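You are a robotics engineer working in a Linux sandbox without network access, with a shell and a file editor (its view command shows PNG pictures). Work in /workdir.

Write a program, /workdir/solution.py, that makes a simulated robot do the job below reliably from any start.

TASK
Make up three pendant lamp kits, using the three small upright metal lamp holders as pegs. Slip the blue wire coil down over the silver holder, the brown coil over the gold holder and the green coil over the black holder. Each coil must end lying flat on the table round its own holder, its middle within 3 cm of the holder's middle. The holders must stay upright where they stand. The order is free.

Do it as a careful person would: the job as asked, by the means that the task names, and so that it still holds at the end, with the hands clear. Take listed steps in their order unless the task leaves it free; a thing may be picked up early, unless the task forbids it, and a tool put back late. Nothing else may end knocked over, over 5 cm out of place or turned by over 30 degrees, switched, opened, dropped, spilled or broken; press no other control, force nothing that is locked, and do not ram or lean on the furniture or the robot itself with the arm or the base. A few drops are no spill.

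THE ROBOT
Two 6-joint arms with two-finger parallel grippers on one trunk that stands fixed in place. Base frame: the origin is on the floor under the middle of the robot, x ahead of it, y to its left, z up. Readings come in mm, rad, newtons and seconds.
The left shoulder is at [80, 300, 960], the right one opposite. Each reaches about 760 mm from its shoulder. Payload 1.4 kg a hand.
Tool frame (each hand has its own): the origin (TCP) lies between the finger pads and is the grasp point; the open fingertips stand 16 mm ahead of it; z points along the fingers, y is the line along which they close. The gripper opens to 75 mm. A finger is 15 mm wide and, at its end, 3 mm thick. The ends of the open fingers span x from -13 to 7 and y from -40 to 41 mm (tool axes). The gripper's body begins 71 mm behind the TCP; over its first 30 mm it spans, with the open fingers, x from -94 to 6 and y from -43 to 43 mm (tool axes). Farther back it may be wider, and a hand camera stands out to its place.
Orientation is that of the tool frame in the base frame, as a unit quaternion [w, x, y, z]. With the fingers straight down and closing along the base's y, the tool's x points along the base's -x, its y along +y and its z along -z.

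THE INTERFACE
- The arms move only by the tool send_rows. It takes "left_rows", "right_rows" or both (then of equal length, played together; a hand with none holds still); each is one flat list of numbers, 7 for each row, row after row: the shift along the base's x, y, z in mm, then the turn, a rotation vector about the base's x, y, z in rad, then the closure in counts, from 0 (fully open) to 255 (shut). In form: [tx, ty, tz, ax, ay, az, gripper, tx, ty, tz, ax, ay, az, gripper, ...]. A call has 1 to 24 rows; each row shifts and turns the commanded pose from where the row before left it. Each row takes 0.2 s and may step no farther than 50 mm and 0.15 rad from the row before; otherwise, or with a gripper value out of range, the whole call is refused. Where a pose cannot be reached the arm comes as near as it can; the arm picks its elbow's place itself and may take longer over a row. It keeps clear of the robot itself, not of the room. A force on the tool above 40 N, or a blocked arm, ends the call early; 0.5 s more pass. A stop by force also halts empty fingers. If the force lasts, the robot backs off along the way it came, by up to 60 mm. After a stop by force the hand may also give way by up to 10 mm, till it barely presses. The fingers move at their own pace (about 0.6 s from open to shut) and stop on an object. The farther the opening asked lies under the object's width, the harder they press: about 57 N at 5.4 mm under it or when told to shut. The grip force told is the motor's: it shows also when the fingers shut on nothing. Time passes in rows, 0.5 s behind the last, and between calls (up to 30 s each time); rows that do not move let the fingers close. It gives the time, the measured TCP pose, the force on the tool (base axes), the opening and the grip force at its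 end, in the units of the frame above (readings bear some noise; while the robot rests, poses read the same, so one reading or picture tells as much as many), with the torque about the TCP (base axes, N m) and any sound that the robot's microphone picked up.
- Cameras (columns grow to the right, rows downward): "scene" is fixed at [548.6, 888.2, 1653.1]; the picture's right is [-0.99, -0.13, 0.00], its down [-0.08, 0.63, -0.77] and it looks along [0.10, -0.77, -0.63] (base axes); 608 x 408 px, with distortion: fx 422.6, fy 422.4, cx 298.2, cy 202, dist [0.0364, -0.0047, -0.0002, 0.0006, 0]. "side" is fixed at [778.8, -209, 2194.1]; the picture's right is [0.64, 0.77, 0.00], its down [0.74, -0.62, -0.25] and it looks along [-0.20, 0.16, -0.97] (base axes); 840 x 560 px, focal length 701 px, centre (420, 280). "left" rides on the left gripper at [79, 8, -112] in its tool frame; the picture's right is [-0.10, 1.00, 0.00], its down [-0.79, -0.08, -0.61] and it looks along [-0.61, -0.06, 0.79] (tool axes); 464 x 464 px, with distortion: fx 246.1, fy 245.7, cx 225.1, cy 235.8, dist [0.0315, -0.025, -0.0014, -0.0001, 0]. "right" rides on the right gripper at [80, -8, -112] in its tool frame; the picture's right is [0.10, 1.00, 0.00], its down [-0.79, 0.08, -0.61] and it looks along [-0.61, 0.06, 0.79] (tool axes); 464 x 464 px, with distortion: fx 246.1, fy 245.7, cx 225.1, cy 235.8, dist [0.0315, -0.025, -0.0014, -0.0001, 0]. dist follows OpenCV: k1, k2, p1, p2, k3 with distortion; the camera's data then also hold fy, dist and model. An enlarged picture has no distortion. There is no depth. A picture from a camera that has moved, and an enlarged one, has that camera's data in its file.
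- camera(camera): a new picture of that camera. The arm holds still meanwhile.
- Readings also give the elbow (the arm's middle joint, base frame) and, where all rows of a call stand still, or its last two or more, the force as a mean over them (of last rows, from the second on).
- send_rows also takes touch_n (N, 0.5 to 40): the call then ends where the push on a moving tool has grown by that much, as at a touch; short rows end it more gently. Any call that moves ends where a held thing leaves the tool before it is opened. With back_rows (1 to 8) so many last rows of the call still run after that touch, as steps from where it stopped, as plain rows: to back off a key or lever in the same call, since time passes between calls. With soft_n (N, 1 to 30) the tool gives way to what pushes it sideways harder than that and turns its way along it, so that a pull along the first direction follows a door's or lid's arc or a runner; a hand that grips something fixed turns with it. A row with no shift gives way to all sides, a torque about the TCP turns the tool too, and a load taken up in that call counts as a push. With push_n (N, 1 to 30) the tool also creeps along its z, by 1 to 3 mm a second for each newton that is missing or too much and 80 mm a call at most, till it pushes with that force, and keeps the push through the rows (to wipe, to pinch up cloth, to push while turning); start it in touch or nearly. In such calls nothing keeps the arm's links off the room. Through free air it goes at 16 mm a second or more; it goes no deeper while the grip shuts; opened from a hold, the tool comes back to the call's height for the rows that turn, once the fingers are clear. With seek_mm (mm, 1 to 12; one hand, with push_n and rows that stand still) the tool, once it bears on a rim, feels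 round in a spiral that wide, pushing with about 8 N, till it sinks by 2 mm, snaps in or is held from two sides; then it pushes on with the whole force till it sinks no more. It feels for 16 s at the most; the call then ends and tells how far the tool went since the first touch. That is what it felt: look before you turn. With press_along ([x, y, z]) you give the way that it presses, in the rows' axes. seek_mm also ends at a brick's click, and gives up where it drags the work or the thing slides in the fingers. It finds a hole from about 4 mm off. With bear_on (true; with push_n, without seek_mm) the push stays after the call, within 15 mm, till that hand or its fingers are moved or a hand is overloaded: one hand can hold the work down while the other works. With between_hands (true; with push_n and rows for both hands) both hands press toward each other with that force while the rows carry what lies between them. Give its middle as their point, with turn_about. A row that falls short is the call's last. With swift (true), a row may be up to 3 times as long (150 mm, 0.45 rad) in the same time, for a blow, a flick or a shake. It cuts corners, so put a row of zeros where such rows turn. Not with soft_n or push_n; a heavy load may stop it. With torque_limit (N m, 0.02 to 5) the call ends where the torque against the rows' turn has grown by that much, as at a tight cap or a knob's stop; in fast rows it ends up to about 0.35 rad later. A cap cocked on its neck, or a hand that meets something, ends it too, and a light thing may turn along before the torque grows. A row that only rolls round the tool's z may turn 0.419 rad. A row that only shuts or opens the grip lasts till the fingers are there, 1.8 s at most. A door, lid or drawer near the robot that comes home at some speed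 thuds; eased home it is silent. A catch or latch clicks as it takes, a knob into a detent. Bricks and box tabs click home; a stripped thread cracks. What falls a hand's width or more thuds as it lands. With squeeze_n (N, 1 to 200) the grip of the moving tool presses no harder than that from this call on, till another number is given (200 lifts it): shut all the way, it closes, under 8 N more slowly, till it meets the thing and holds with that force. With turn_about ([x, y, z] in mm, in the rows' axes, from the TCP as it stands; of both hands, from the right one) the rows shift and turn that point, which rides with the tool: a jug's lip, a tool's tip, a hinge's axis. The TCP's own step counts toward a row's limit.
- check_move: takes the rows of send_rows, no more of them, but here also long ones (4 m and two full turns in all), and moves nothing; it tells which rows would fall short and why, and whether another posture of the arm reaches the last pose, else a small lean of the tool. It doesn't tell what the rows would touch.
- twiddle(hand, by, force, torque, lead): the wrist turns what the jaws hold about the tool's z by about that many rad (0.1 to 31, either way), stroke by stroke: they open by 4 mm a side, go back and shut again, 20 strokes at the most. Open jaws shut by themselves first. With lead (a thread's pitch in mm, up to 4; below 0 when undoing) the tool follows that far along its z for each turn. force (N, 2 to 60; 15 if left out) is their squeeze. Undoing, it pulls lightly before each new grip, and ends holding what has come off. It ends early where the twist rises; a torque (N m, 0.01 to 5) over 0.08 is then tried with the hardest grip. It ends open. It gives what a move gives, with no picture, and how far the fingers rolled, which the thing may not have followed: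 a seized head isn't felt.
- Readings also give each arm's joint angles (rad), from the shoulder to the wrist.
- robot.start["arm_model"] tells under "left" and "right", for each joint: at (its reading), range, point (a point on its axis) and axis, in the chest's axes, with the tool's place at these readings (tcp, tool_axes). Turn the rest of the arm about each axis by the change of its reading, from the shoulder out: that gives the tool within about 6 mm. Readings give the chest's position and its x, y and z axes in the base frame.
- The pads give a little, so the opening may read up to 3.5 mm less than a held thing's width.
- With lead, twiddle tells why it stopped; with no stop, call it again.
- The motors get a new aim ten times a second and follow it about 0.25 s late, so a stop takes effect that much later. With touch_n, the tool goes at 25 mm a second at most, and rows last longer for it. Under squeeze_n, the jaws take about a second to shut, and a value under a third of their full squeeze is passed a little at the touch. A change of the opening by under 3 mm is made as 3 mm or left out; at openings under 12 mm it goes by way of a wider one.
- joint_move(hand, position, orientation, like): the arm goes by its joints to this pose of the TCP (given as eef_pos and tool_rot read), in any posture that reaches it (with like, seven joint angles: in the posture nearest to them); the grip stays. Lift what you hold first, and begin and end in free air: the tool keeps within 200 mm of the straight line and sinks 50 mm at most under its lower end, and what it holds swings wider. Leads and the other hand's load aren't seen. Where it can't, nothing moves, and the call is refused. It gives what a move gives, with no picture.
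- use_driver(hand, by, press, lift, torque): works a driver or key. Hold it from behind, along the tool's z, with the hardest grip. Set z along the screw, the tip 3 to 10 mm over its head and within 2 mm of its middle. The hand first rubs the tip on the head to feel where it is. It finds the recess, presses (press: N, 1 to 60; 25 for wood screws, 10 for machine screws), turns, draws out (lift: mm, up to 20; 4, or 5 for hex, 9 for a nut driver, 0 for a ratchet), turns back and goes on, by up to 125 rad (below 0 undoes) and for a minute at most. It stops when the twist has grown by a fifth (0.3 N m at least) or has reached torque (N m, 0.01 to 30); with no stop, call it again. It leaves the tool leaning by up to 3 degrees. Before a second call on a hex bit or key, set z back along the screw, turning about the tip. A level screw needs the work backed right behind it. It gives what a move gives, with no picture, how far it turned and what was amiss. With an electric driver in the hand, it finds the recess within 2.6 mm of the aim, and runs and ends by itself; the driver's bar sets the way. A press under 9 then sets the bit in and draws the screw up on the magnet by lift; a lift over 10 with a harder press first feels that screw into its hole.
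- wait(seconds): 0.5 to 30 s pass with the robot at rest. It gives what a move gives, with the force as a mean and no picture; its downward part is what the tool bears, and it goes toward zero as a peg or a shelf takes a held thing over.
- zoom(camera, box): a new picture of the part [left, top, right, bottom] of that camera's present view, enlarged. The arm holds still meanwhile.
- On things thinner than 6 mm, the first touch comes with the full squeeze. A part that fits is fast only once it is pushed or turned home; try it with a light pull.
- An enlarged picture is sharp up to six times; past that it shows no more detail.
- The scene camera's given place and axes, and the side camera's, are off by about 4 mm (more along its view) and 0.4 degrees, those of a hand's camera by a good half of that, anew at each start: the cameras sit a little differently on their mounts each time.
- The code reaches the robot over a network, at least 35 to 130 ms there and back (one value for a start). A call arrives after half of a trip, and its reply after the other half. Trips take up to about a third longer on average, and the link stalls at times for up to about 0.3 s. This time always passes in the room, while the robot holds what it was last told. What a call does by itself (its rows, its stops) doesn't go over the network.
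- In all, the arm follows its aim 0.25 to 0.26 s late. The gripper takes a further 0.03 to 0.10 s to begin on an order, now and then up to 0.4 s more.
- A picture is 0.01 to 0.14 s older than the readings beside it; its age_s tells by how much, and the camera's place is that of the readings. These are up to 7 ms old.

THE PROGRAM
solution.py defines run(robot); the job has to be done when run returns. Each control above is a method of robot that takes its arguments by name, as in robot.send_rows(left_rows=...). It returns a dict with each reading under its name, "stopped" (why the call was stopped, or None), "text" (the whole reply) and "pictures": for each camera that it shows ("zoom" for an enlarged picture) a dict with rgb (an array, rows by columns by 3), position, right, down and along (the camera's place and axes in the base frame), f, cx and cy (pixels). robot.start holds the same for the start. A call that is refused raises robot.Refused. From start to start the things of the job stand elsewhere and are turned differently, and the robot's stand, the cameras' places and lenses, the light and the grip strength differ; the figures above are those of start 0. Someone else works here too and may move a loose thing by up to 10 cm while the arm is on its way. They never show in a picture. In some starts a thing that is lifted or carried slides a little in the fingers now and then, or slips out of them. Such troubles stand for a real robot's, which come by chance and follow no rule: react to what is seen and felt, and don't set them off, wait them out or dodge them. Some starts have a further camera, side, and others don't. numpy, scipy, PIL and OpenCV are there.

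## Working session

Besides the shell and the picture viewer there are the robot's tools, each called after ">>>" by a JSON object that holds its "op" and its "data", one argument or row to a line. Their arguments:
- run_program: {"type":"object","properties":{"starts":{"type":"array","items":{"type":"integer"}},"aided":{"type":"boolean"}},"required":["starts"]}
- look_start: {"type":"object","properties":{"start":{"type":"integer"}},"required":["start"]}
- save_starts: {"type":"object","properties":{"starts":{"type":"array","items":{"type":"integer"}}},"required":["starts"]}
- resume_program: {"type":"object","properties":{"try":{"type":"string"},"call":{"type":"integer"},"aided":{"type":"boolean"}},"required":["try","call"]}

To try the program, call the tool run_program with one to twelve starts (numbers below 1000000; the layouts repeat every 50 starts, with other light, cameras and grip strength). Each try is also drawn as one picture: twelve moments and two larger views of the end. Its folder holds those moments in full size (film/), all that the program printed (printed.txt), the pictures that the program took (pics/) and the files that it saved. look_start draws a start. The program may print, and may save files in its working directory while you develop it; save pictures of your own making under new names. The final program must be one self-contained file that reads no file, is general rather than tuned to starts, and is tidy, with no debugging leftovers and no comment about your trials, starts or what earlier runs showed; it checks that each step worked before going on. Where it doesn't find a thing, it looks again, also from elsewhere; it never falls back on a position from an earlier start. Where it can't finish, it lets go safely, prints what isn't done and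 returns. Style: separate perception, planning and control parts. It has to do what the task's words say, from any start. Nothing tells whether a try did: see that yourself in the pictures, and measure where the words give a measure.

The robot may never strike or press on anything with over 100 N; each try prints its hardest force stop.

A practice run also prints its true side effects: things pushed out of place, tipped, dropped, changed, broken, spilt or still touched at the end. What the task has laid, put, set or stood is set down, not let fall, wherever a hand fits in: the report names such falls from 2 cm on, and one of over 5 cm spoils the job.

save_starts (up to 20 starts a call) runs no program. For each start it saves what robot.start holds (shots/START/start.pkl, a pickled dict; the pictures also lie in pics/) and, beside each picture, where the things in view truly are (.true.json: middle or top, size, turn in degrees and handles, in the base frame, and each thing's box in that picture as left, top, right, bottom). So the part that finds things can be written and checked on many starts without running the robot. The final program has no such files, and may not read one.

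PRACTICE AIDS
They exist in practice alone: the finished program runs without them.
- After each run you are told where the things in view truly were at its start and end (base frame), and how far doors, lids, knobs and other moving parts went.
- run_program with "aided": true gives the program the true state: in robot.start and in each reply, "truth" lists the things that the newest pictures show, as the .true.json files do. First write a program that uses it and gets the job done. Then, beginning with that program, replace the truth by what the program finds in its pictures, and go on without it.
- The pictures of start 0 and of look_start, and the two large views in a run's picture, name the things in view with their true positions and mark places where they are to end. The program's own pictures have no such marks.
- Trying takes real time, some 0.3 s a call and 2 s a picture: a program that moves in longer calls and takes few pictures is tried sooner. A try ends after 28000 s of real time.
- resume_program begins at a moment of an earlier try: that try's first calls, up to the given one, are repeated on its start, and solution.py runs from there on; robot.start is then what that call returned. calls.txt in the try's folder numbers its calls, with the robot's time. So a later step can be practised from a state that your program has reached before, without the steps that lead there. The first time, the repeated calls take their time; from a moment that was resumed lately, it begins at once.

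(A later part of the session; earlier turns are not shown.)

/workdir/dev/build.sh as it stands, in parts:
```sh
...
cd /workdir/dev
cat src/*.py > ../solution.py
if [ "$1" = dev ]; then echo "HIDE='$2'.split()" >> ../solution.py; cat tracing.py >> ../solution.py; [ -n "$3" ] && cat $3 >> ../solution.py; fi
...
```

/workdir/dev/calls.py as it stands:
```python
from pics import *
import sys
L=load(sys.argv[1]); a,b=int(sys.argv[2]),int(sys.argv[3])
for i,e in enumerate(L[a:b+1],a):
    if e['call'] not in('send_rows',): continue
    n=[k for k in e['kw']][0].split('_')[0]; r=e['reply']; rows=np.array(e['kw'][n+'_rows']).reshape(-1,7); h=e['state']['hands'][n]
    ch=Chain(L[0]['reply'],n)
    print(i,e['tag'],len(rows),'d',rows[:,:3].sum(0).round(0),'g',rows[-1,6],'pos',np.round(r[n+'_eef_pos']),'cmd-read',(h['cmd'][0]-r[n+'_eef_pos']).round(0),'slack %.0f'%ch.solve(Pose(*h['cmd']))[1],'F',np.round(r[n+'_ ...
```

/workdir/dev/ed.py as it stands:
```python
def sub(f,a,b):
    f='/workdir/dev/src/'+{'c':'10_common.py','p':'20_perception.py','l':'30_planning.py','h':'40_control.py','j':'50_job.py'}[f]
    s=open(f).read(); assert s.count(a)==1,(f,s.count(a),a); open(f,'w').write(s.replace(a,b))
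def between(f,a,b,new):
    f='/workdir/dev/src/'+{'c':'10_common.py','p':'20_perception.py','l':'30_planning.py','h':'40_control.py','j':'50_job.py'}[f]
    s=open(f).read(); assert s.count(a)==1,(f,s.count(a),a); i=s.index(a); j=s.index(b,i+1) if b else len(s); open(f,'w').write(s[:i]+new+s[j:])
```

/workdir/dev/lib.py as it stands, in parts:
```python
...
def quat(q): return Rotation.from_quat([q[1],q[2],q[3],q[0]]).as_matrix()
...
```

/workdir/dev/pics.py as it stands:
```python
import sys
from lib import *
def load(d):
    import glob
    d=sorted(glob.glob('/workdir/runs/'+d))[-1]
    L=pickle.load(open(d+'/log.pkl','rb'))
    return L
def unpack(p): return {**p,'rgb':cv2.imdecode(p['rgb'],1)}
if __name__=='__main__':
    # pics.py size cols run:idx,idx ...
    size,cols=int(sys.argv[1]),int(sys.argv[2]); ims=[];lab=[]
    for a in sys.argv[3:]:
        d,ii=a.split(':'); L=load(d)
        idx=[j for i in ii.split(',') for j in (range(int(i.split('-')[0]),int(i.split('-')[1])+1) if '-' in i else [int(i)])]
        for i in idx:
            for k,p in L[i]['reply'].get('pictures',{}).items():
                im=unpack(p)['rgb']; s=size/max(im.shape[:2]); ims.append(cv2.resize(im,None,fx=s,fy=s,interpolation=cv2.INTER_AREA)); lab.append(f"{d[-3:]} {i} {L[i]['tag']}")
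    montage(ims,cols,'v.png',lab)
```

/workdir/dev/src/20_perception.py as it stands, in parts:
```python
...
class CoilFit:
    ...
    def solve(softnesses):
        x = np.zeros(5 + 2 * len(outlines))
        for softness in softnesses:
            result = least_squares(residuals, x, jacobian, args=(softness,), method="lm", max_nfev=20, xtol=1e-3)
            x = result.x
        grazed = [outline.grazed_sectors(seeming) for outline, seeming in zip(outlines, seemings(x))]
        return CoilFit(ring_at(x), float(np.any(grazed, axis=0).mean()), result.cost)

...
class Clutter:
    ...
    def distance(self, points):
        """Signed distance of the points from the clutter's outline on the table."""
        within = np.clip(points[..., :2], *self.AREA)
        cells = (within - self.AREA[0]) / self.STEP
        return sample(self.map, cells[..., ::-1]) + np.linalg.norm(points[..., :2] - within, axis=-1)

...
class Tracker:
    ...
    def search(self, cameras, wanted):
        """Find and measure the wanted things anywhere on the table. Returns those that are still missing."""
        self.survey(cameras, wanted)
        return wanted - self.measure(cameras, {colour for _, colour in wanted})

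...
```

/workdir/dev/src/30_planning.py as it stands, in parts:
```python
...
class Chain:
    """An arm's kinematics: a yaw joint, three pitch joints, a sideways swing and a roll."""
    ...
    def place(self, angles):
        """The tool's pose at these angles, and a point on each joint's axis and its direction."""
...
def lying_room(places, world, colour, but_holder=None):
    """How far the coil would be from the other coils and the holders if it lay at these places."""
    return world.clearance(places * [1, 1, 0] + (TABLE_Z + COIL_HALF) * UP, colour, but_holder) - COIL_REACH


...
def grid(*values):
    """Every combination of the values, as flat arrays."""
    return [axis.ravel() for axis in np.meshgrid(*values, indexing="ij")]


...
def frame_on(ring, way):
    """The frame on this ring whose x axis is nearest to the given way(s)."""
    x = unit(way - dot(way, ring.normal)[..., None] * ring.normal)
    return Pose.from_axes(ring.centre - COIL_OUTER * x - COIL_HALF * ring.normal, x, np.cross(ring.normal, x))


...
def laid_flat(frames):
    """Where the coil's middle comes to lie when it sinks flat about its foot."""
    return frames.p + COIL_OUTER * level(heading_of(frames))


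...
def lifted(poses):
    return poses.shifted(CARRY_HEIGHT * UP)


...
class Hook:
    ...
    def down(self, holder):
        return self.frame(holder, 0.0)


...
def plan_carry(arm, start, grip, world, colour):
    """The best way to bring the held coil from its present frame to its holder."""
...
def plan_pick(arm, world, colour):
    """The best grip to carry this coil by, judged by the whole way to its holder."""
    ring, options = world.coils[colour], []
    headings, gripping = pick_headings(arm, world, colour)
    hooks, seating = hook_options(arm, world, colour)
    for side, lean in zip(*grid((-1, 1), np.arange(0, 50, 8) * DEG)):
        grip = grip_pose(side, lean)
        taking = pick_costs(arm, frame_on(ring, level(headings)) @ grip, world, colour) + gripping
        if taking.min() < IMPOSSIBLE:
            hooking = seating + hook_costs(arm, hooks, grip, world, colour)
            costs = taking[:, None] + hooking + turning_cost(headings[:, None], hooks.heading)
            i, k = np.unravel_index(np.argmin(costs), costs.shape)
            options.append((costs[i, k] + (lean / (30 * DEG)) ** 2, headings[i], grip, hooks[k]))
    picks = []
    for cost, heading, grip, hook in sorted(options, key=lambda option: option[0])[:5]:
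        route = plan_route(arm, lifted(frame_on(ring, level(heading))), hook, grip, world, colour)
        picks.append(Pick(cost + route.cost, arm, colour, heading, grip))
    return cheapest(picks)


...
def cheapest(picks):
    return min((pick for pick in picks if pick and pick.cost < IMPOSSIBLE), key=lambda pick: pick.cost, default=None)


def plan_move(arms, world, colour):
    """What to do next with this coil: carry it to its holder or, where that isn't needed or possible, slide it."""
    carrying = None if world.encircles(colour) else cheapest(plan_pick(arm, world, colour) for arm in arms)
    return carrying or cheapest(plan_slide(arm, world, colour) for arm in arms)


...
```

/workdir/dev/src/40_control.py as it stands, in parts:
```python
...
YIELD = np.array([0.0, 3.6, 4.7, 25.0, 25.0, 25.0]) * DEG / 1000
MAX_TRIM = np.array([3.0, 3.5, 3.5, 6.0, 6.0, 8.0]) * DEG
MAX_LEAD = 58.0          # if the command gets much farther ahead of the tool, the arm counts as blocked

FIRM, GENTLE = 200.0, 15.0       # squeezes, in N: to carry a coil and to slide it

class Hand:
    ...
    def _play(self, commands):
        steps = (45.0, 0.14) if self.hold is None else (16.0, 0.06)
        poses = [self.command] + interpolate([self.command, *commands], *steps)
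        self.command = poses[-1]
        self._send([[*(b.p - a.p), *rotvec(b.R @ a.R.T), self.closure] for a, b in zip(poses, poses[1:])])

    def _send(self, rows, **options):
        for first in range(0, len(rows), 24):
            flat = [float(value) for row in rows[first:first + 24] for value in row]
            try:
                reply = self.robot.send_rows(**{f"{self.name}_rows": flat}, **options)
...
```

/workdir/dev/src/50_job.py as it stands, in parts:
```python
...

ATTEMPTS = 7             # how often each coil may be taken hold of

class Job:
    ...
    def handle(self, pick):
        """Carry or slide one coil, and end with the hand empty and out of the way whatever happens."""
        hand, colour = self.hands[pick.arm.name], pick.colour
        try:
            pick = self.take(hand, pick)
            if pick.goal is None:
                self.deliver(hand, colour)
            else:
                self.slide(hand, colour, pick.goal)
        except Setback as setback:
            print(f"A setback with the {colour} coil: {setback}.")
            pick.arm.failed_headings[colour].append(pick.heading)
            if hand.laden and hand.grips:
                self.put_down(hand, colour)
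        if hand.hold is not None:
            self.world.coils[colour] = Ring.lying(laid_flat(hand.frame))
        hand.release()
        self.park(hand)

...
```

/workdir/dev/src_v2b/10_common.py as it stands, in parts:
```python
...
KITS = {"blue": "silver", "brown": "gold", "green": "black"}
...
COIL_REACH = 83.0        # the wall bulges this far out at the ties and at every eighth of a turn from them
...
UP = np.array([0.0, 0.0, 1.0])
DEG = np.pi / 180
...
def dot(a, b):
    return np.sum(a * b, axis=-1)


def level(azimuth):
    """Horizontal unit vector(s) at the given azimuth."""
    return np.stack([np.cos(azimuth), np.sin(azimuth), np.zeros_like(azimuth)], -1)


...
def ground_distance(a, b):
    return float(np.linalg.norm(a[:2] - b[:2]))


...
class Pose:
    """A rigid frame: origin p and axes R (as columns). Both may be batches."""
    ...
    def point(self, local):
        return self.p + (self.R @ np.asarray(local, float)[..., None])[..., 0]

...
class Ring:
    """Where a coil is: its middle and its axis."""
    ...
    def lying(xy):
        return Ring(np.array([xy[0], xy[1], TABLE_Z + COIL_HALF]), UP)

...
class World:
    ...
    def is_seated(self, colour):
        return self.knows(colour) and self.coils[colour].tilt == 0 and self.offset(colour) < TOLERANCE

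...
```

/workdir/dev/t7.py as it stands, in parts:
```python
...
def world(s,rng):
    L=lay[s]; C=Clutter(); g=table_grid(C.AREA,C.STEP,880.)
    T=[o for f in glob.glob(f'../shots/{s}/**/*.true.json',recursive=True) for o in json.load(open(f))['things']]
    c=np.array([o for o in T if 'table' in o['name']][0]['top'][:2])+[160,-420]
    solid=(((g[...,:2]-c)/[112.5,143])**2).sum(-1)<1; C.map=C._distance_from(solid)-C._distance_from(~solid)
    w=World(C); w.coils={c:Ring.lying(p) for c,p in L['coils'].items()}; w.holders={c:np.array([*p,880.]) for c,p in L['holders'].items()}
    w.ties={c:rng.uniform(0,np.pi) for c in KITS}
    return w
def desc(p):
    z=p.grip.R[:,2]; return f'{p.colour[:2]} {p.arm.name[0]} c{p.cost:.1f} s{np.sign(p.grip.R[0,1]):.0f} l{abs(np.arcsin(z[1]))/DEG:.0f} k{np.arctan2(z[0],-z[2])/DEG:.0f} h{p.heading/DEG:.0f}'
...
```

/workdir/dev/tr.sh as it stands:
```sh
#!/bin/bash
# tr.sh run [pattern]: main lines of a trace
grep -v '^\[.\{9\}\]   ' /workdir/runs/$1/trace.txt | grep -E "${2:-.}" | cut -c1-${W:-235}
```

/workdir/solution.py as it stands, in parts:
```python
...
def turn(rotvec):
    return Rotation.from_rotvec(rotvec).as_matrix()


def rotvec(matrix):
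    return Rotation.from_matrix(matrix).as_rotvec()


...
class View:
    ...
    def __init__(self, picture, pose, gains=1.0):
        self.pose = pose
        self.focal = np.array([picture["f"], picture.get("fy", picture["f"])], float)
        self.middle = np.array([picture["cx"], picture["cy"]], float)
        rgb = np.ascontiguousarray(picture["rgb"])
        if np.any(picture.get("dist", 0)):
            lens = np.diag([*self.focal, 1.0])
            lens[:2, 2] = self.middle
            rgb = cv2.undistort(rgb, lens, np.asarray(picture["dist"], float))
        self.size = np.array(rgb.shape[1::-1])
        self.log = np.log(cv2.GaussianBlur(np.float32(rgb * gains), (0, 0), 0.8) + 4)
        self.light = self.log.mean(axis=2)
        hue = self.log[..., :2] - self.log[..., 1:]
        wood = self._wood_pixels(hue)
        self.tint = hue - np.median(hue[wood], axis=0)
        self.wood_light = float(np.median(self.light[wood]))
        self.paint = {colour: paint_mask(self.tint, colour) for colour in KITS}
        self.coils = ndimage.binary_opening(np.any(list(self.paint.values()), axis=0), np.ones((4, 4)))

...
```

```bash
cd /workdir/dev; W=210 ./tr.sh 020_start210 | head -24 | sed 's/skew.*//' ; grep -n "^\[ 4[0-9]" ../runs/020_start210/trace.txt | cut -c1-170; python3 pics.py 330 4 020_start210:39,40,43,44,47,48,49,53
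```

```text
[  7   8.8] survey scene 6 {'green': array([ 427.8, -253. ]), 'brown': array([491.5, -17.7])} {'green': array([ 761., -251.]), 'brown': array([717.5, -16.5]), 'blue': array([591.5, 318.5])}
[ 10   8.8] measure scene blue ['holder'] False False 
[ 10   8.8] measure scene brown ['coil', 'holder'] ring [491.6 -17.5 894.5] tilt 0 h 0 err [ 6.6 -4.5 -0.5] dt 0 holder [717.  -16.5] tie 76 hat 433 off 225 
[ 10   8.8] measure scene green ['coil', 'holder'] ring [ 427.8 -253.2  894.5] tilt 0 h 0 err [ 6.8 -9.2 -0.5] dt 0 holder [ 760.5 -251.5] tie 138 hat 327 off 333 
[ 13   8.8] survey scene 1 {'green': array([ 427.8, -253.2]), 'brown': array([491.6, -17.5])} {'green': array([ 760.5, -251.5]), 'brown': array([717. , -16.5]), 'blue': array([591. , 318.5])}
[ 14   8.8] measure scene blue ['holder'] False False 
[ 18  21.7] survey scene 1 {'green': array([ 427.8, -253.2]), 'brown': array([491.6, -17.5]), 'blue': array([428.4, 229.9])} {'green': array([ 760.5, -251.5]), 'brown': array([717. , -16.5]), 'blue': array([591
[ 19  21.7] measure scene blue ['coil', 'holder'] ring [428.7 229.7 894.5] tilt 0 h 0 err [ 5.7 -2.3 -0.5] dt 0 holder [591. 318.] RELERR [-1.3 -1.3] tie 122 hat 515 off 185 
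[ 21  30.3] PICK blue left cost 0.5 heading 10 side 1 lean 0 cant 0 goal None
[ 26  39.1] sight ring [428.3 230.2 894.5] tilt 0 h 0 err [ 5.3 -1.8 -0.5] dt 0 holder [591. 318.] RELERR [-1.7 -0.8] tie 120 shift [ 8.1 -4.7 -4.6] 
[ 33  50.4] TOOK blue left cost 0.5 heading 10 side 1 lean 0 cant 0 goal None gap 22.2
[ 36  52.2] track ring [424.8 233.5 921.3] tilt 2 h 24 err [3.8 2.5 4.3] dt 2 holder [591. 318.] RELERR [-3.2  3.5] shift [ 0.2  0.6 -1.6] 
[ 40  59.0] track ring [530.7 318.5 964.8] tilt 36 h 29 err [-1.3  6.5 13.8] dt 3 holder [591. 318.] RELERR [-8.3  7.5] shift [1.4 2.4 3.1] 
[ 40  59.0] hook heading 2 tilt 32 depth 72 aside 0
[ 44  63.9] track ring [576.3 316.6 960.9] tilt 31 h 30 err [-1.7  6.6 14.9] dt 2 holder [591. 318.] RELERR [-8.7  7.6] shift [2.2 8.1 4.9] 
[ 49  72.0] track ring [610.  320.1 933.5] tilt 18 h 17 err [-1.   6.1 13.5] dt 1 holder [595. 319.] RELERR [-8.   6.1] shift [ 5.3 16.3 10.6] 
[ 49  72.0] HOOKED False room 7
[ 53  78.2] track ring [535.  319.3 970.1] tilt 36 h 34 err [-3.   7.3 16.1] dt 1 holder [595. 319.] RELERR [-10.    7.3] shift [3.8 8.3 7.4] 
[ 53  78.2] hook heading 2 tilt 32 depth 72 aside 0
[ 57  82.9] track ring [580.3 315.3 960.3] tilt 32 h 29 err [-2.7  7.3 15.3] dt 1 holder [595.5 319. ] RELERR [-10.2   7.3] shift [4.5 3.2 8.7] 
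[ 61  88.2] track* ring [600.6 309.5 934. ] tilt 34 h 0 err [ 7.6 -1.5 -1. ] dt 0 holder [595.5 319. ] RELERR [ 0.1 -1.5] shift [13.6 -3.2 -6.9] 
[ 62  91.6] nudge [-18.6   8.2   0. ] lead [-7.4  4.  -7.3]
[ 64  91.6] track* ring [587.4 314.  935.6] tilt 36 h 0 err [ 6.4 -1.  -0.4] dt 1 holder [595.5 319. ] RELERR [-1.1 -1. ] shift [12.7 -4.  -8.4] 
[ 65  95.0] nudge [-8.2  4.3  0. ] lead [-6.6  4.3 -6.9]
48:[ 40  59.0]       fit [205] sup 0.75 mis 12 [-3.6  1.5 -1.2] 1.7
49:[ 40  59.0]       holder 608 None
50:[ 40  59.0] track ring [530.7 318.5 964.8] tilt 36 h 29 err [-1.3  6.5 13.8] dt 3 holder [591. 318.] RELERR [-8.3  7.5] shift [1.4 2.4 3.1] skew [1.8 0.9 0. ] grip [16
51:[ 40  59.0] hook heading 2 tilt 32 depth 72 aside 0
52:[ 41  62.9]     hook_on 4 off [ 0.2 -1.   5.5] lag [-0.2 -1.1  0.9 -1.2  0.2 -0.6] trim [ 0.1 -0.1  0.8 -0.2 -0.1  0.1]
53:[ 42  63.9]     hook_on 1 off [-0.2 -0.  -0.1] lag [ 0.  -0.1  0.1 -0.1 -0.   0.2] trim [ 0.3  0.8  0.1  0.7 -0.2  0.6]
54:[ 43  63.9]       fit [223] sup 0.79 mis 12 [-1.5  0.5  0.9] 0.9
55:[ 43  63.9]       fit [223] sup 0.79 mis 13 [-8.1  0.4 12.3] 0.7
56:[ 43  63.9]       fit [223] sup 0.79 mis 15 [-14.5   0.2  23.4] 0.3
57:[ 44  63.9]       fit [207] sup 0.79 mis 12 [ 0.6 -1.1  0.4] 1.6
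58:[ 44  63.9]       holder 608 silver 0.70 [0. 0.]
59:[ 44  63.9] track ring [576.3 316.6 960.9] tilt 31 h 30 err [-1.7  6.6 14.9] dt 2 holder [591. 318.] RELERR [-8.7  7.6] shift [2.2 8.1 4.9] skew [ 0.4  1.1 -0.8] grip 
60:[ 45  67.9]     lower 6 off [16.7  2.3 27.9] lag [ 0.2 -1.4 -2.  -1.3  0.7  1.1] trim [ 0.3  0.8  0.1  0.7 -0.2  0.6]
61:[ 46  69.3]     lower 4 off [17.1  2.1 27. ] lag [ 0.2 -1.4 -1.8 -1.8  0.7  1. ] trim [ 0.3  0.8  0.1  0.7 -0.2  0.6]
62:[ 47  72.0]     lift 6 off [ 1.  -0.3 -3. ] lag [-0.1  0.6 -0.3  0.   0.1  0.1] trim [0. 0. 0. 0. 0. 0.]
63:[ 48  72.0]       fit [238] sup 0.50 mis 23 [ 4.4 15.9 -6.3] 7.5
64:[ 48  72.0]       fit [238] sup 0.50 mis 24 [-3.9 15.8  4.4] 7.6
65:[ 48  72.0]       fit [238] sup 0.75 mis 10 [  3.1  -0.9 -12.3] 17.2
66:[ 49  72.0]       fit [222] sup 0.83 mis 13 [-2.9  3.  -1.7] 2.2
67:[ 49  72.0]       holder 608 silver 0.69 [4. 1.]
68:[ 49  72.0] track ring [610.  320.1 933.5] tilt 18 h 17 err [-1.   6.1 13.5] dt 1 holder [595. 319.] RELERR [-8.   6.1] shift [ 5.3 16.3 10.6] skew [-0.7  2.9 -1.2] gr
69:[ 49  72.0] HOOKED False room 7
```

View /workdir/dev/v.png

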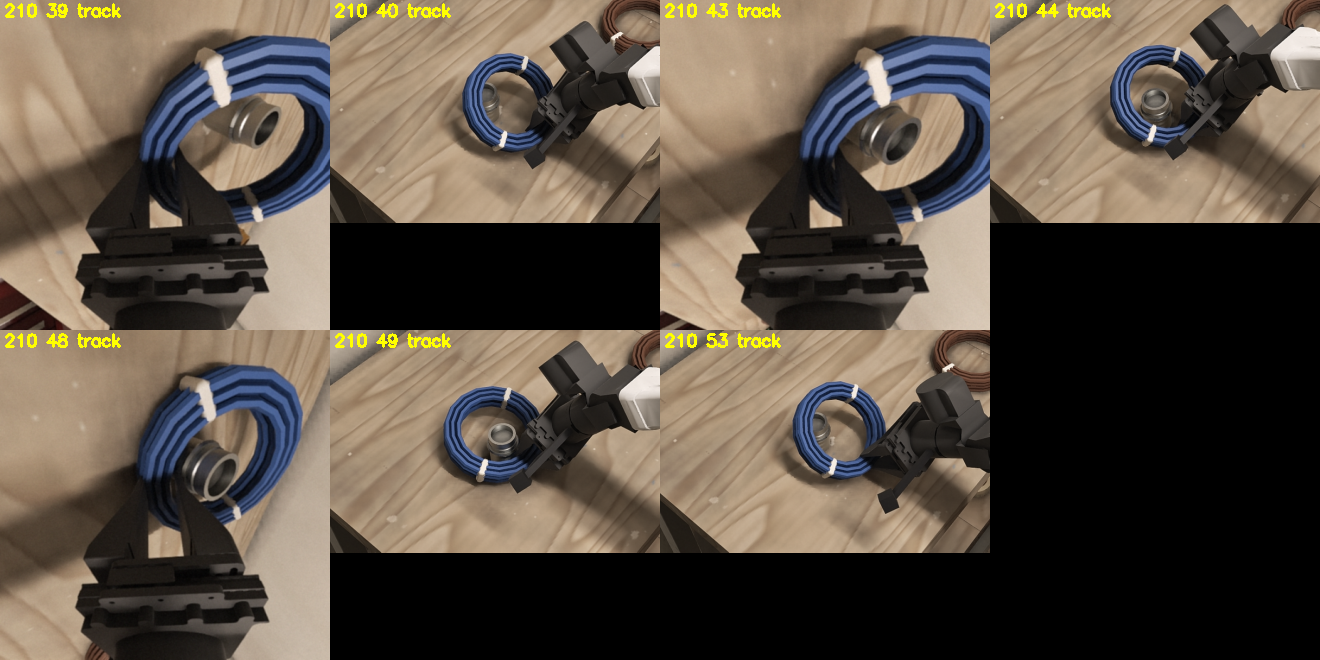

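```bash
cd /workdir/dev; python3 - <<'E'
import glob,re
tot={}
for d in sorted(glob.glob('/workdir/runs/0[012]*/trace.txt')):
    T=open(d).read().split('\n'); out=[]; 
    for l in T:
        m=re.search(r'TOOK (\w+) (\w+) .*side (\S+) lean (\d+).*goal None',l)
        if m: out.append([m[1][:2],int(m[4]),''])
        if out and 'STOP/' in l and 'left the tool' in l: out[-1][2]+='OUT'+re.search(r'row (\d+)',l)[1]
        if out and 'deliver SETBACK it slid' in l: out[-1][2]+='SLID'
        if out and 'deliver SETBACK it slipped' in l: out[-1][2]+='SLIPPED'
    if d.split('/')[-2][:3]>='010':
        for o in out: t=tot.setdefault(o[1],[0,0]); t[0]+=1; t[1]+=bool(o[2])
    if any(o[2] for o in out): print(d.split('/')[-2],' '.join(f'{o[0]}{o[1]}{o[2] and ":"+o[2]}' for o in out))
print(sorted(tot.items()))
E
python3 pics.py 330 4 020_start258:104,105,126,127,149,150,210,211
```

```text
009_start2 bl8 gr8 br32:OUT7 br32:OUT10 br40
009_start3 br16:OUT5 br16 bl16 gr0
010_start60 bl0 gr0:OUT5 gr0 br24
010_start63 bl16:OUT10 bl16 br0 gr16
011_start51 gr8:OUT15 gr0:OUT1 bl16 br40:OUT1 br40 br32:OUT8 br32
011_start54 bl0 gr16 br32:SLID br32
011_start58 gr8 bl16 br32:OUT7 br32 br32:OUT10OUT10OUT13
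011_start63 bl8 br8:OUT6 br0 gr16:OUT6 gr16:OUT6
012_start51 gr8:OUT5 bl16 gr16 br40
012_start58 gr8 bl40:OUT8 bl40 br32
012_start63 bl0 br0:SLID br0 gr16
013_start109 bl8 gr0:OUT6 gr8 br16
013_start112 bl0:OUT6 bl0 gr16 br24
013_start115 bl0:OUT15 gr8 br16
019_start208 gr8:OUT7 gr8:SLID gr8 bl16 br32 br24
019_start252 bl8:SLID bl0 gr8:OUT9 gr0 br32
019_start416 gr0 br16 bl24:OUT6 bl24
020_start258 gr0 bl24 br32:OUT7 br40:OUT5 br48 br40 br24:OUT8 br40
020_start356 br40 gr8 bl32:OUT13 bl32
[(0, [55, 6]), (8, [44, 7]), (16, [39, 3]), (24, [15, 2]), (32, [25, 6]), (40, [10, 3]), (48, [1, 0])]
```

View /workdir/dev/v.png

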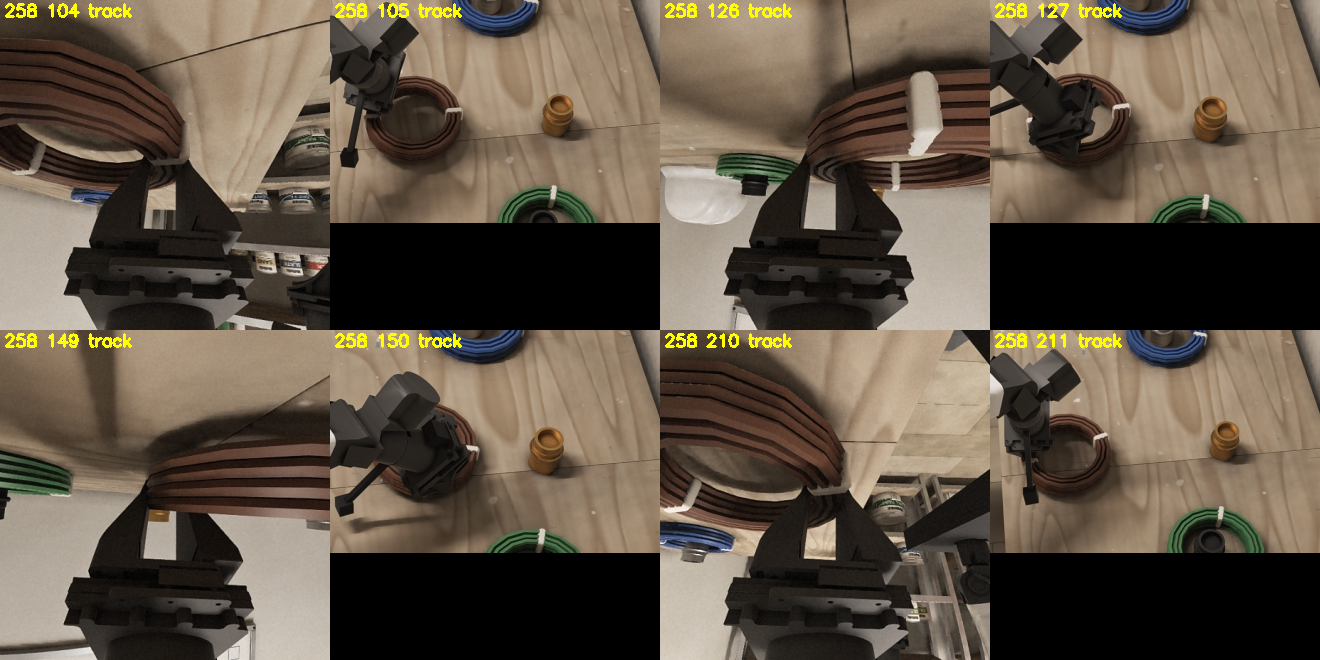

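```bash
cd /workdir/dev; cat > t44.py <<'E'
from pics import *
import glob
R=[]
for dd in sorted(glob.glob('../runs/01[239]*/log.pkl')+glob.glob('../runs/02*/log.pkl')):
    L=pickle.load(open(dd,'rb')); ch={n:Chain(L[0]['reply'],n) for n in('left','right')}
    for i,e in enumerate(L):
        if e['call']!='send_rows' or not e['state'] or e['tag'] not in('approach','hook_on','lift','put_down'): continue
        n=[k for k in e['kw']][0].split('_')[0]; r=e['reply']; h=e['state']['hands'][n]
        rows=np.array(e['kw'][n+'_rows']).reshape(-1,7)
        if len(rows)==24 and not r['stopped']: continue
        if r['stopped'] and 'blocked' not in r['stopped']: continue
        if h['hold'] is None: continue
        C=Pose(*h['cmd']); Q=Pose(np.array(r[n+'_eef_pos']),quat(r[n+'_tool_rot']))
        a=ch[n].solve(C)[0]; pl,pv,ax=ch[n].place(a); y=YIELD*dot(ax,np.cross(pl.point(h['hold'][0])-pv,-UP))
        pred=np.linalg.norm(ch[n].place(a+y)[0].p-C.p)
        R.append((np.linalg.norm(C.p-Q.p),pred,dd.split('/')[-2],i,e['tag'],len(rows),(ch[n].solve(Q)[0]-a)/DEG,y/DEG,r['stopped'] and r['stopped'][:20]))
R.sort(key=lambda r:-r[0])
np.set_printoptions(precision=1)
for r in R[:22]: print('%.0f %.0f'%r[:2],*r[2:])
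print(np.percentile([r[0] for r in R],[10,50,90]),np.percentile([r[1] for r in R],[10,50,90,100]))
E
python3 t44.py; python3 calls.py 020_start258 180 183;  python3 calls.py 019_start208 169 176
```

```text
111 76 020_start258 181 approach 22 [ 0.3  4.1  1.5 12.4  0.   3.5] [0.  2.5 2.4 6.6 0.1 1.5] stopped in row 22 (r
97 73 019_start208 173 approach 21 [ 0.3  2.2  2.4 12.2  0.7  3.4] [0.  2.4 2.3 6.2 0.3 1.6] stopped in row 21 (r
64 74 020_start218 109 approach 3 [ 0.1  1.2  2.6  6.3 -0.5  1.5] [ 0.   2.4  2.3  6.3 -0.   1.2] None
62 57 020_start258 148 lift 8 [-0.2  3.1  2.   3.8 -0.4 -1.2] [ 0.   2.2  2.1  4.8 -0.7 -1.6] None
61 63 020_start414 35 hook_on 1 [ 0.   3.4  0.9  5.3 -0.1 -0.4] [ 0.   2.4  2.2  5.6 -0.2 -0.7] None
61 74 020_start319 96 approach 3 [ 0.4  1.   2.2  7.2 -0.7  1.4] [ 0.   2.4  2.3  6.2 -0.   1.2] None
61 79 020_start319 99 hook_on 5 [ 0.3  1.3  2.2  6.  -0.8  1.4] [ 0.   2.6  2.4  6.4 -0.1  1.1] None
61 66 013_start111 120 approach 16 [-0.3  2.8  1.2  5.8 -0.2 -1.6] [ 0.   2.3  2.3  6.  -0.3 -1.7] None
60 78 020_start218 112 hook_on 5 [0.1 1.5 2.1 5.9 0.  1.3] [ 0.   2.6  2.4  6.3 -0.   1.2] None
60 67 020_start311 115 approach 19 [ 0.6  2.4  1.4  5.7 -0.8  2.1] [0.  2.3 2.3 6.  0.1 1.4] None
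60 57 020_start265 80 lift 10 [-0.2  3.1  2.   4.5 -0.2 -0.6] [ 0.   2.2  2.2  5.2  0.3 -1. ] None
60 64 012_start51 129 approach 18 [ 0.2  2.6  1.6  5.1 -1.   1.7] [ 0.   2.3  2.3  5.9 -0.3  1.6] None
60 77 012_start58 154 hook_on 5 [ 0.2  0.7  4.2  3.6 -0.2  1.8] [0.  2.6 2.4 6.3 0.2 1.6] None
59 64 019_start254 122 approach 16 [0.1 2.9 1.1 5.5 0.7 1.6] [0.  2.2 2.3 5.9 0.5 1.6] None
59 62 019_start254 126 approach 8 [-0.2  2.9  1.7  4.6 -0.6  1.5] [ 0.   2.2  2.3  5.9 -0.5  1.5] None
59 65 013_start104 117 approach 16 [0.2 2.8 1.1 5.5 0.8 2.2] [0.  2.2 2.3 6.  0.5 1.6] None
58 60 013_start112 134 approach 20 [ 0.3  2.8  1.7  4.5 -0.1  1.8] [0.  2.2 2.2 5.5 0.5 1.2] None
58 73 012_start58 151 approach 21 [-0.1  0.9  2.8  5.5  0.2  1.5] [0.  2.4 2.3 6.2 0.3 1.6] None
58 76 019_start208 221 hook_on 1 [ 0.1  1.4  2.3  5.2 -0.4 -1.2] [ 0.   2.6  2.4  6.3  0.  -1.2] None
57 65 013_start115 111 hook_on 1 [-0.3  1.7  2.2  5.5 -0.7 -1.1] [ 0.   2.4  2.3  5.7 -0.3 -1.1] None
57 68 019_start363 92 approach 2 [ 0.5  1.   2.5  6.  -0.3  0.8] [0.  2.3 2.3 6.2 0.2 0.7] None
57 79 020_start258 238 hook_on 5 [ 0.2  1.4  1.8  5.9 -0.1 -1.2] [ 0.   2.6  2.4  6.4  0.1 -1.6] None
[24.3 41.5 51.9] [24.8 54.8 66.6 79.3]
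181 approach 22 d [81.  0. 55.] g 255.0 pos [638. -30. 928.] cmd-read [ 29.   8. 107.] slack 71 F [ 0.  0. -1.] gap 22.1 stopped in row 22 (right hand): the arm was blocked; the commanded pose is now the measured one
182 put_down 22 d [-192.   21.   82.] g 255.0 pos [453.  -8. 998.] cmd-read [-7. -1. 12.] slack 222 F [ 5.  4. -4.] gap 22.1 
183 put_down 3 d [-19. -10. -33.] g 255.0 pos [433. -21. 972.] cmd-read [-5.  2.  6.] slack 234 F [ 5.  3. -4.] gap 22.1 
169 lift 7 d [20.  9. 67.] g 255.0 pos [484.  12. 933.] cmd-read [14.  8. 35.] slack 57 F [-0.  0. -7.] gap 22.1 
173 approach 21 d [175. -44.  50.] g 255.0 pos [641. -32. 927.] cmd-read [32.  9. 91.] slack 70 F [ 1.  1. -2.] gap 22.1 stopped in row 21 (right hand): the arm was blocked; the commanded pose is now the measured one
174 put_down 21 d [-193.   23.   66.] g 255.0 pos [453. -10. 980.] cmd-read [-5.  1. 13.] slack 224 F [ 5.  4. -4.] gap 22.1 
175 put_down 3 d [-17.  -7. -29.] g 255.0 pos [436. -19. 959.] cmd-read [-5.  2.  5.] slack 232 F [ 4.  3. -5.] gap 22.1 
176 put_down 1 d [ -4.  -1. -11.] g 255.0 pos [431. -22. 950.] cmd-read [-4.  4.  3.] slack 233 F [ 4.  3. -5.] gap 22.1 
```

```bash
cd /workdir/dev; grep -n "^ *17[1-4]" ../runs/019_start208/calls.txt | cut -c1-140; python3 - <<'E'
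from pics import *
L=load('019_start208'); e=L[173]
rows=np.array(e['kw']['right_rows']).reshape(-1,7)
h=L[172]['state']['hands']['right']
src=''.join(open(f).read() for f in sorted(__import__('glob').glob('src/*.py')))
src+=f'''
ROWS=np.array({rows.tolist()}); CMD=Pose(np.array({h['cmd'][0].tolist()}),np.array({h['cmd'][1].tolist()}))
START={ {k:L[0]['reply'][k] for k in('arm_model','chest position')} !r}
def run(robot):
    np.set_printoptions(precision=1,suppress=True)
    ch=Chain(START,'right'); P=CMD
    for part in (ROWS[:8],ROWS[8:12],ROWS[12:14],ROWS[14:16],ROWS[16:17],ROWS[17:18],ROWS[18:19],ROWS[19:20]):
        for row in part: P=Pose(P.p+row[:3],turn(row[3:6])@P.R)
        r=robot.send_rows(right_rows=part.ravel().tolist())
        w,x,y,z=r['right_tool_rot']; Q=Pose(np.array(r['right_eef_pos']),Rotation.from_quat([x,y,z,w]).as_matrix())
        print(Q.p,round(np.linalg.norm(P.p-Q.p)),round(np.linalg.norm(rotvec(P.R@Q.R.T))/DEG,1),(ch.solve(Q)[0]-ch.solve(P)[0])/DEG,r['right_wrist_force'],r['stopped'])
        if r['stopped']: break
'''
open('../solution.py','w').write(src.replace('array(','np.array(').replace('np.np.','np.').replace('np.ascontiguousnp.','np.ascontiguous').replace('np.asnp.','np.as'))
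E
python3 -c "exec(open('/workdir/solution.py').read())"
```

```text
171:171 326.9 s zoom
172:172 327.1 s zoom
173:173 333.3 s send_rows
174:174 338.1 s send_rows
```

>>> {"op": "resume_program", "data": {
  "try": "019_start208",
  "call": 172
}}

```text
start 208: the program ran to its end; ended at 336 s after 8 calls; force stops 0; side effects: wire coil is still touched; picture: runs/021_start208/film.png
truly, at the start (base frame, mm): wire coil middle [540.0, 209.0, 895.0], turned 177.0 degrees; store table top [680.0, -50.0, 880.0], turned -90.0 degrees; wire coil middle [543.0, -26.0, 895.0], turned 0.0 degrees; wire coil middle [474.0, -243.0, 895.0], turned 53.0 degrees; lamp holder middle [710.0, -246.0, 911.0], turned -180.0 degrees; lamp holder middle [713.0, 242.0, 911.0], turned -180.0 degrees
truly, at the end (base frame, mm): wire coil middle [725.0, 241.0, 895.0], turned 158.0 degrees; store table top [680.0, -50.0, 880.0], turned -90.0 degrees; wire coil middle [708.0, -37.0, 988.0], turned 27.0 degrees; wire coil middle [724.0, -246.0, 895.0], turned 108.0 degrees; lamp holder middle [779.0, -38.0, 911.0], turned -180.0 degrees; lamp holder middle [710.0, -246.0, 911.0], turned -180.0 degrees; lamp holder middle [713.0, 242.0, 911.0], turned -180.0 degrees
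[549.6   2.  957.1] 39 7.4 [0.2 1.1 1.3 4.4 1.1 1.8] [-8.4, -4.7, -6.0] None
[586.2  -5.6 963.3] 42 7.9 [0.3 1.1 1.2 5.1 1.3 1.7] [-3.5, -1.6, -3.5] None
[603.6 -10.7 966.8] 44 8.4 [0.2 0.9 1.1 5.9 1.2 1.7] [0.5, 1.0, -2.5] None
[621.2 -15.9 966.3] 48 9.0 [0.3 1.  1.1 6.3 0.8 1.9] [-7.6, -4.3, -3.3] None
[629.9 -18.3 968.3] 48 8.8 [0.4 0.8 1.6 6.  0.6 1.9] [2.0, 1.6, -1.4] None
[638.9 -21.5 965.8] 52 9.4 [0.3 1.1 1.3 6.6 0.5 1.8] [-0.4, -0.2, -2.2] None
[648.5 -24.  968.9] 50 9.3 [0.2 1.  1.2 6.7 0.5 2.1] [-4.9, -3.1, -2.7] None
[656.8 -25.9 966.9] 54 9.7 [0.3 1.2 1.3 6.8 0.3 1.9] [3.5, 3.0, -1.7] None
```

```bash
cd /workdir/dev; cp ../solution.py exp_base.py; sed -i 's/for part in (ROWS.*/for part in (ROWS[:20],):/' ../solution.py; tail -8 ../solution.py | cut -c1-100; grep -c . ../runs/021_start208/printed.txt
```

```text
    np.set_printoptions(precision=1,suppress=True)
    ch=Chain(START,'right'); P=CMD
    for part in (ROWS[:20],):
        for row in part: P=Pose(P.p+row[:3],turn(row[3:6])@P.R)
        r=robot.send_rows(right_rows=part.ravel().tolist())
        w,x,y,z=r['right_tool_rot']; Q=Pose(np.array(r['right_eef_pos']),Rotation.from_quat([x,y,z,w
        print(Q.p,round(np.linalg.norm(P.p-Q.p)),round(np.linalg.norm(rotvec(P.R@Q.R.T))/DEG,1),(ch.
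        if r['stopped']: break
8
```

>>> {"op": "resume_program", "data": {
  "try": "019_start208",
  "call": 172
}}

```text
start 208: the program ran to its end; ended at 332 s after 1 calls; force stops 0; side effects: wire coil is still touched; picture: runs/022_start208/film.png
truly, at the start (base frame, mm): wire coil middle [540.0, 209.0, 895.0], turned 177.0 degrees; store table top [680.0, -50.0, 880.0], turned -90.0 degrees; wire coil middle [543.0, -26.0, 895.0], turned 0.0 degrees; wire coil middle [474.0, -243.0, 895.0], turned 53.0 degrees; lamp holder middle [710.0, -246.0, 911.0], turned -180.0 degrees; lamp holder middle [713.0, 242.0, 911.0], turned -180.0 degrees
truly, at the end (base frame, mm): wire coil middle [725.0, 241.0, 895.0], turned 158.0 degrees; store table top [680.0, -50.0, 880.0], turned -90.0 degrees; wire coil middle [690.0, -42.0, 947.0], turned 25.0 degrees; wire coil middle [724.0, -246.0, 895.0], turned 108.0 degrees; lamp holder middle [779.0, -38.0, 911.0], turned -180.0 degrees; lamp holder middle [710.0, -246.0, 911.0], turned -180.0 degrees; lamp holder middle [713.0, 242.0, 911.0], turned -180.0 degrees
[639.4 -31.9 926. ] 98 17.8 [ 0.4  2.2  2.4 12.4  0.7  3.5] [-0.6, 0.0, -1.5] stopped in row 20 (right hand): the arm was blocked; the commanded pose is now the measured one
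```

```bash
cd /workdir/dev; sed -i 's/for part in (ROWS.*/for part in (np.vstack([ROWS[:20]]+[[[0,0,0,0,0,0,255]]]*4),):/' ../solution.py
```

```text
(no output)
```

>>> {"op": "resume_program", "data": {
  "try": "019_start208",
  "call": 172
}}

```text
start 208: the program ran to its end; ended at 333 s after 1 calls; force stops 0; side effects: wire coil is still touched; picture: runs/023_start208/film.png
truly, at the start (base frame, mm): wire coil middle [540.0, 209.0, 895.0], turned 177.0 degrees; store table top [680.0, -50.0, 880.0], turned -90.0 degrees; wire coil middle [543.0, -26.0, 895.0], turned 0.0 degrees; wire coil middle [474.0, -243.0, 895.0], turned 53.0 degrees; lamp holder middle [710.0, -246.0, 911.0], turned -180.0 degrees; lamp holder middle [713.0, 242.0, 911.0], turned -180.0 degrees
truly, at the end (base frame, mm): wire coil middle [725.0, 241.0, 895.0], turned 158.0 degrees; store table top [680.0, -50.0, 880.0], turned -90.0 degrees; wire coil middle [705.0, -38.0, 987.0], turned 26.0 degrees; wire coil middle [724.0, -246.0, 895.0], turned 108.0 degrees; lamp holder middle [779.0, -38.0, 911.0], turned -180.0 degrees; lamp holder middle [710.0, -246.0, 911.0], turned -180.0 degrees; lamp holder middle [713.0, 242.0, 911.0], turned -180.0 degrees
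[655.9 -27.3 965.4] 55 10.0 [0.3 1.  1.6 6.8 0.2 2.3] [-4.7, -1.8, -3.0] None
```

```bash
cd /workdir/dev; cat > e1.py <<'E'
from ed import *
sub('h','''        self._send([[*(b.p - a.p), *rotvec(b.R @ a.R.T), self.closure] for a, b in zip(poses, poses[1:])])

    def _send(self, rows, **options):
        for first in range(0, len(rows), 24):
            flat = [float(value) for row in rows[first:first + 24] for value in row]
''','''        self._send([[*(b.p - a.p), *rotvec(b.R @ a.R.T), self.closure] for a, b in zip(poses, poses[1:])], rest=3)

    def _send(self, rows, rest=0, **options):
        """Send the rows. Each call ends with so many rows of rest, in which the trailing arm catches up."""
        for first in range(0, len(rows), MAX_ROWS - rest):
            part = rows[first:first + MAX_ROWS - rest] + [[0.0] * 6 + [self.closure]] * rest
            flat = [float(value) for row in part for value in row]
''')
sub('h','''the arm counts as blocked
''','''the arm counts as blocked
MAX_ROWS = 24            # in one call
''')
sub('j','ATTEMPTS = 7 ','ATTEMPTS = 12')
sub('j','''            pick.arm.failed_headings[colour].append(pick.heading)
''','''            if hand.hold is None or hand.grips:
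                pick.arm.failed_headings[colour].append(pick.heading)
''')
sub('l','for side, lean in zip(*grid((-1, 1), np.arange(0, 50, 8) * DEG)):','for side, lean in zip(*grid((-1, 1), np.arange(0, 41, 8) * DEG)):')
E
python3 e1.py; cat t7.py; ls -la layouts.pkl
```

```text
from lib import *
import json,glob,sys
lay=pickle.load(open('layouts.pkl','rb'))
st=pickle.load(open('../shots/0/start.pkl','rb'))
arms=[Arm(st,n) for n in('left','right')]
def world(s,rng):
    L=lay[s]; C=Clutter(); g=table_grid(C.AREA,C.STEP,880.)
    T=[o for f in glob.glob(f'../shots/{s}/**/*.true.json',recursive=True) for o in json.load(open(f))['things']]
    c=np.array([o for o in T if 'table' in o['name']][0]['top'][:2])+[160,-420]
    solid=(((g[...,:2]-c)/[112.5,143])**2).sum(-1)<1; C.map=C._distance_from(solid)-C._distance_from(~solid)
    w=World(C); w.coils={c:Ring.lying(p) for c,p in L['coils'].items()}; w.holders={c:np.array([*p,880.]) for c,p in L['holders'].items()}
    w.ties={c:rng.uniform(0,np.pi) for c in KITS}
    return w
def desc(p):
    z=p.grip.R[:,2]; return f'{p.colour[:2]} {p.arm.name[0]} c{p.cost:.1f} s{np.sign(p.grip.R[0,1]):.0f} l{abs(np.arcsin(z[1]))/DEG:.0f} k{np.arctan2(z[0],-z[2])/DEG:.0f} h{p.heading/DEG:.0f}'
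if __name__=='__main__':
  rng=np.random.default_rng(0)
  for s in lay:
    w=world(s,rng); out=[]; t=time.time()
    while True:
        p=cheapest(plan_move(arms,w,c) for c in KITS if not w.is_seated(c))
        if p is None or len(out)>4: break
        c=plan_carry(p.arm,lifted(frame_on(w.coils[p.colour],level(p.heading))),p.grip,w,p.colour); h=w.holders[p.colour]
        sl=p.arm.chain.solve(c.hook.over(h)@p.grip)[1]
        out.append(f'{desc(p)}>{c.hook.heading/DEG:.0f} a{c.hook.tilt/DEG:.0f} d{c.hook.depth:.0f},{c.hook.aside:.0f} sl{sl:.0f} z{c.frames[0].p[2]-880:.0f}'.replace(' k0','').replace(' z30','')+(f' hat{w.clutter.distance(laid_flat(c.hook.down(h))):.0f}' if w.clutter.distance(h)<95 else '')+' |')
        w.coils[p.colour]=Ring.lying(laid_flat(c.hook.down(h)))
    print(s,*out,'' if len(out)==3 else 'FAIL',f'{time.time()-t:.0f}s')
-rw-r--r-- 1 agent agent 3813 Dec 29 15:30 layouts.pkl
```

```bash
cd /workdir/dev; python3 - <<'E'
from ed import *
sub('j','''            if hand.hold is None or hand.grips:
                pick.arm''','''            slipped_out = hand.hold is not None and not hand.grips
            if not slipped_out:
                pick.arm''')
E
cat > t45.py <<'E'
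from t7 import *
from multiprocessing import Pool
def one(a):
    s,seed,kind=a; rng=np.random.default_rng(seed); w=world(s,rng)
    for _ in range(200):
        c=rng.choice(list(KITS)); d=rng.uniform(60,100)*level(rng.uniform(0,2*np.pi))
        if kind=='coil':
            p=w.coils[c].centre+d
            if lying_room(p,w,c)>0 and w.clutter.distance(p)>COIL_REACH and p[0]>380: w.coils[c]=Ring.lying(p); break
        else:
            p=w.holders[c]+d
            if min(ground_distance(p,r.centre) for r in w.coils.values())>110 and w.clutter.distance(p)>25 and p[0]<900 and min(ground_distance(p,h) for k,h in w.holders.items() if k!=c)>50: w.holders[c]=p; break
    out=[]
    while len(out)<8:
        p=cheapest(plan_move(arms,w,k) for k in KITS if not w.is_seated(k))
        if p is None: break
        out.append(desc(p)+(' SLIDE' if p.goal is not None else ''))
        if p.goal is not None: w.coils[p.colour]=Ring.lying(w.holders[p.colour]+p.goal); continue
        cc=plan_carry(p.arm,lifted(frame_on(w.coils[p.colour],level(p.heading))),p.grip,w,p.colour)
        w.coils[p.colour]=Ring.lying(laid_flat(cc.hook.down(w.holders[p.colour])))
    ok=all(w.is_seated(k) for k in KITS)
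    return s,seed,c,d[:2].round(),ok,out,{k:(w.coils[k].centre[:2].round(),w.holders[k][:2].round(),round(float(w.clutter.distance(w.holders[k])))) for k in KITS if not w.is_seated(k)}
if __name__=='__main__':
    kind=sys.argv[1]
    with Pool(2) as P: R=P.map(one,[(s,1000*s+k,kind) for s in lay for k in range(int(sys.argv[2]))])
    print(sum(r[4] for r in R),len(R))
    for r in R:
        if not r[4] or len(r[5])>3: print(*r)
E
time python3 t45.py coil 10
```

```text
200 200
0 7 blue [ 26. -54.] True ['br r c0.3 s1 l0 k10 h49 SLIDE', 'gr r c0.8 s1 l8 k0 h27', 'br l c1.0 s-1 l0 k20 h-41 SLIDE', 'br l c0.5 s-1 l0 k10 h-41 SLIDE', 'bl l c3.1 s-1 l40 k0 h-90', 'br r c0.5 s-1 l8 k0 h4'] {}
1 1005 brown [ 92. -14.] True ['gr r c0.7 s1 l0 k0 h-16', 'bl l c0.9 s1 l8 k0 h37', 'br l c3.0 s1 l0 k30 h-35 SLIDE', 'br r c2.4 s-1 l40 k0 h-35'] {}
real	4m17.196s
user	8m9.238s
sys	0m4.650s
```

```bash
cd /workdir/dev; time python3 t45.py holder 8
```

```text
155 160
0 3 brown [43. 67.] False ['gr r c0.8 s1 l8 k0 h32', 'bl l c1.9 s-1 l32 k0 h-52', 'br l c1.3 s-1 l0 k20 h-32 SLIDE'] {'brown': (array([443., -54.]), array([656.,  -9.]), 405)}
5 5003 blue [-49. -59.] False ['bl l c0.6 s-1 l8 k0 h-42', 'gr r c1.0 s1 l8 k0 h23'] {'brown': (array([442.,   3.]), array([580.,  33.]), 407)}
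5 5005 brown [61. 57.] False ['bl l c0.5 s1 l0 k0 h-27', 'gr r c1.0 s-1 l8 k0 h-21'] {'brown': (array([442.,   3.]), array([641.,  90.]), 440)}
5 5006 blue [-32. -72.] False ['bl l c0.5 s-1 l0 k0 h-2', 'gr r c1.0 s1 l8 k0 h21'] {'brown': (array([442.,   3.]), array([580.,  33.]), 407)}
8 8005 brown [-13. -96.] False ['gr r c0.5 s-1 l8 k0 h-14', 'br l c1.0 s1 l0 k20 h-38 SLIDE', 'bl l c1.1 s1 l16 k0 h10'] {'brown': (array([493.,   8.]), array([ 775., -141.]), 194)}
real	3m3.590s
user	5m50.706s
sys	0m2.972s
```

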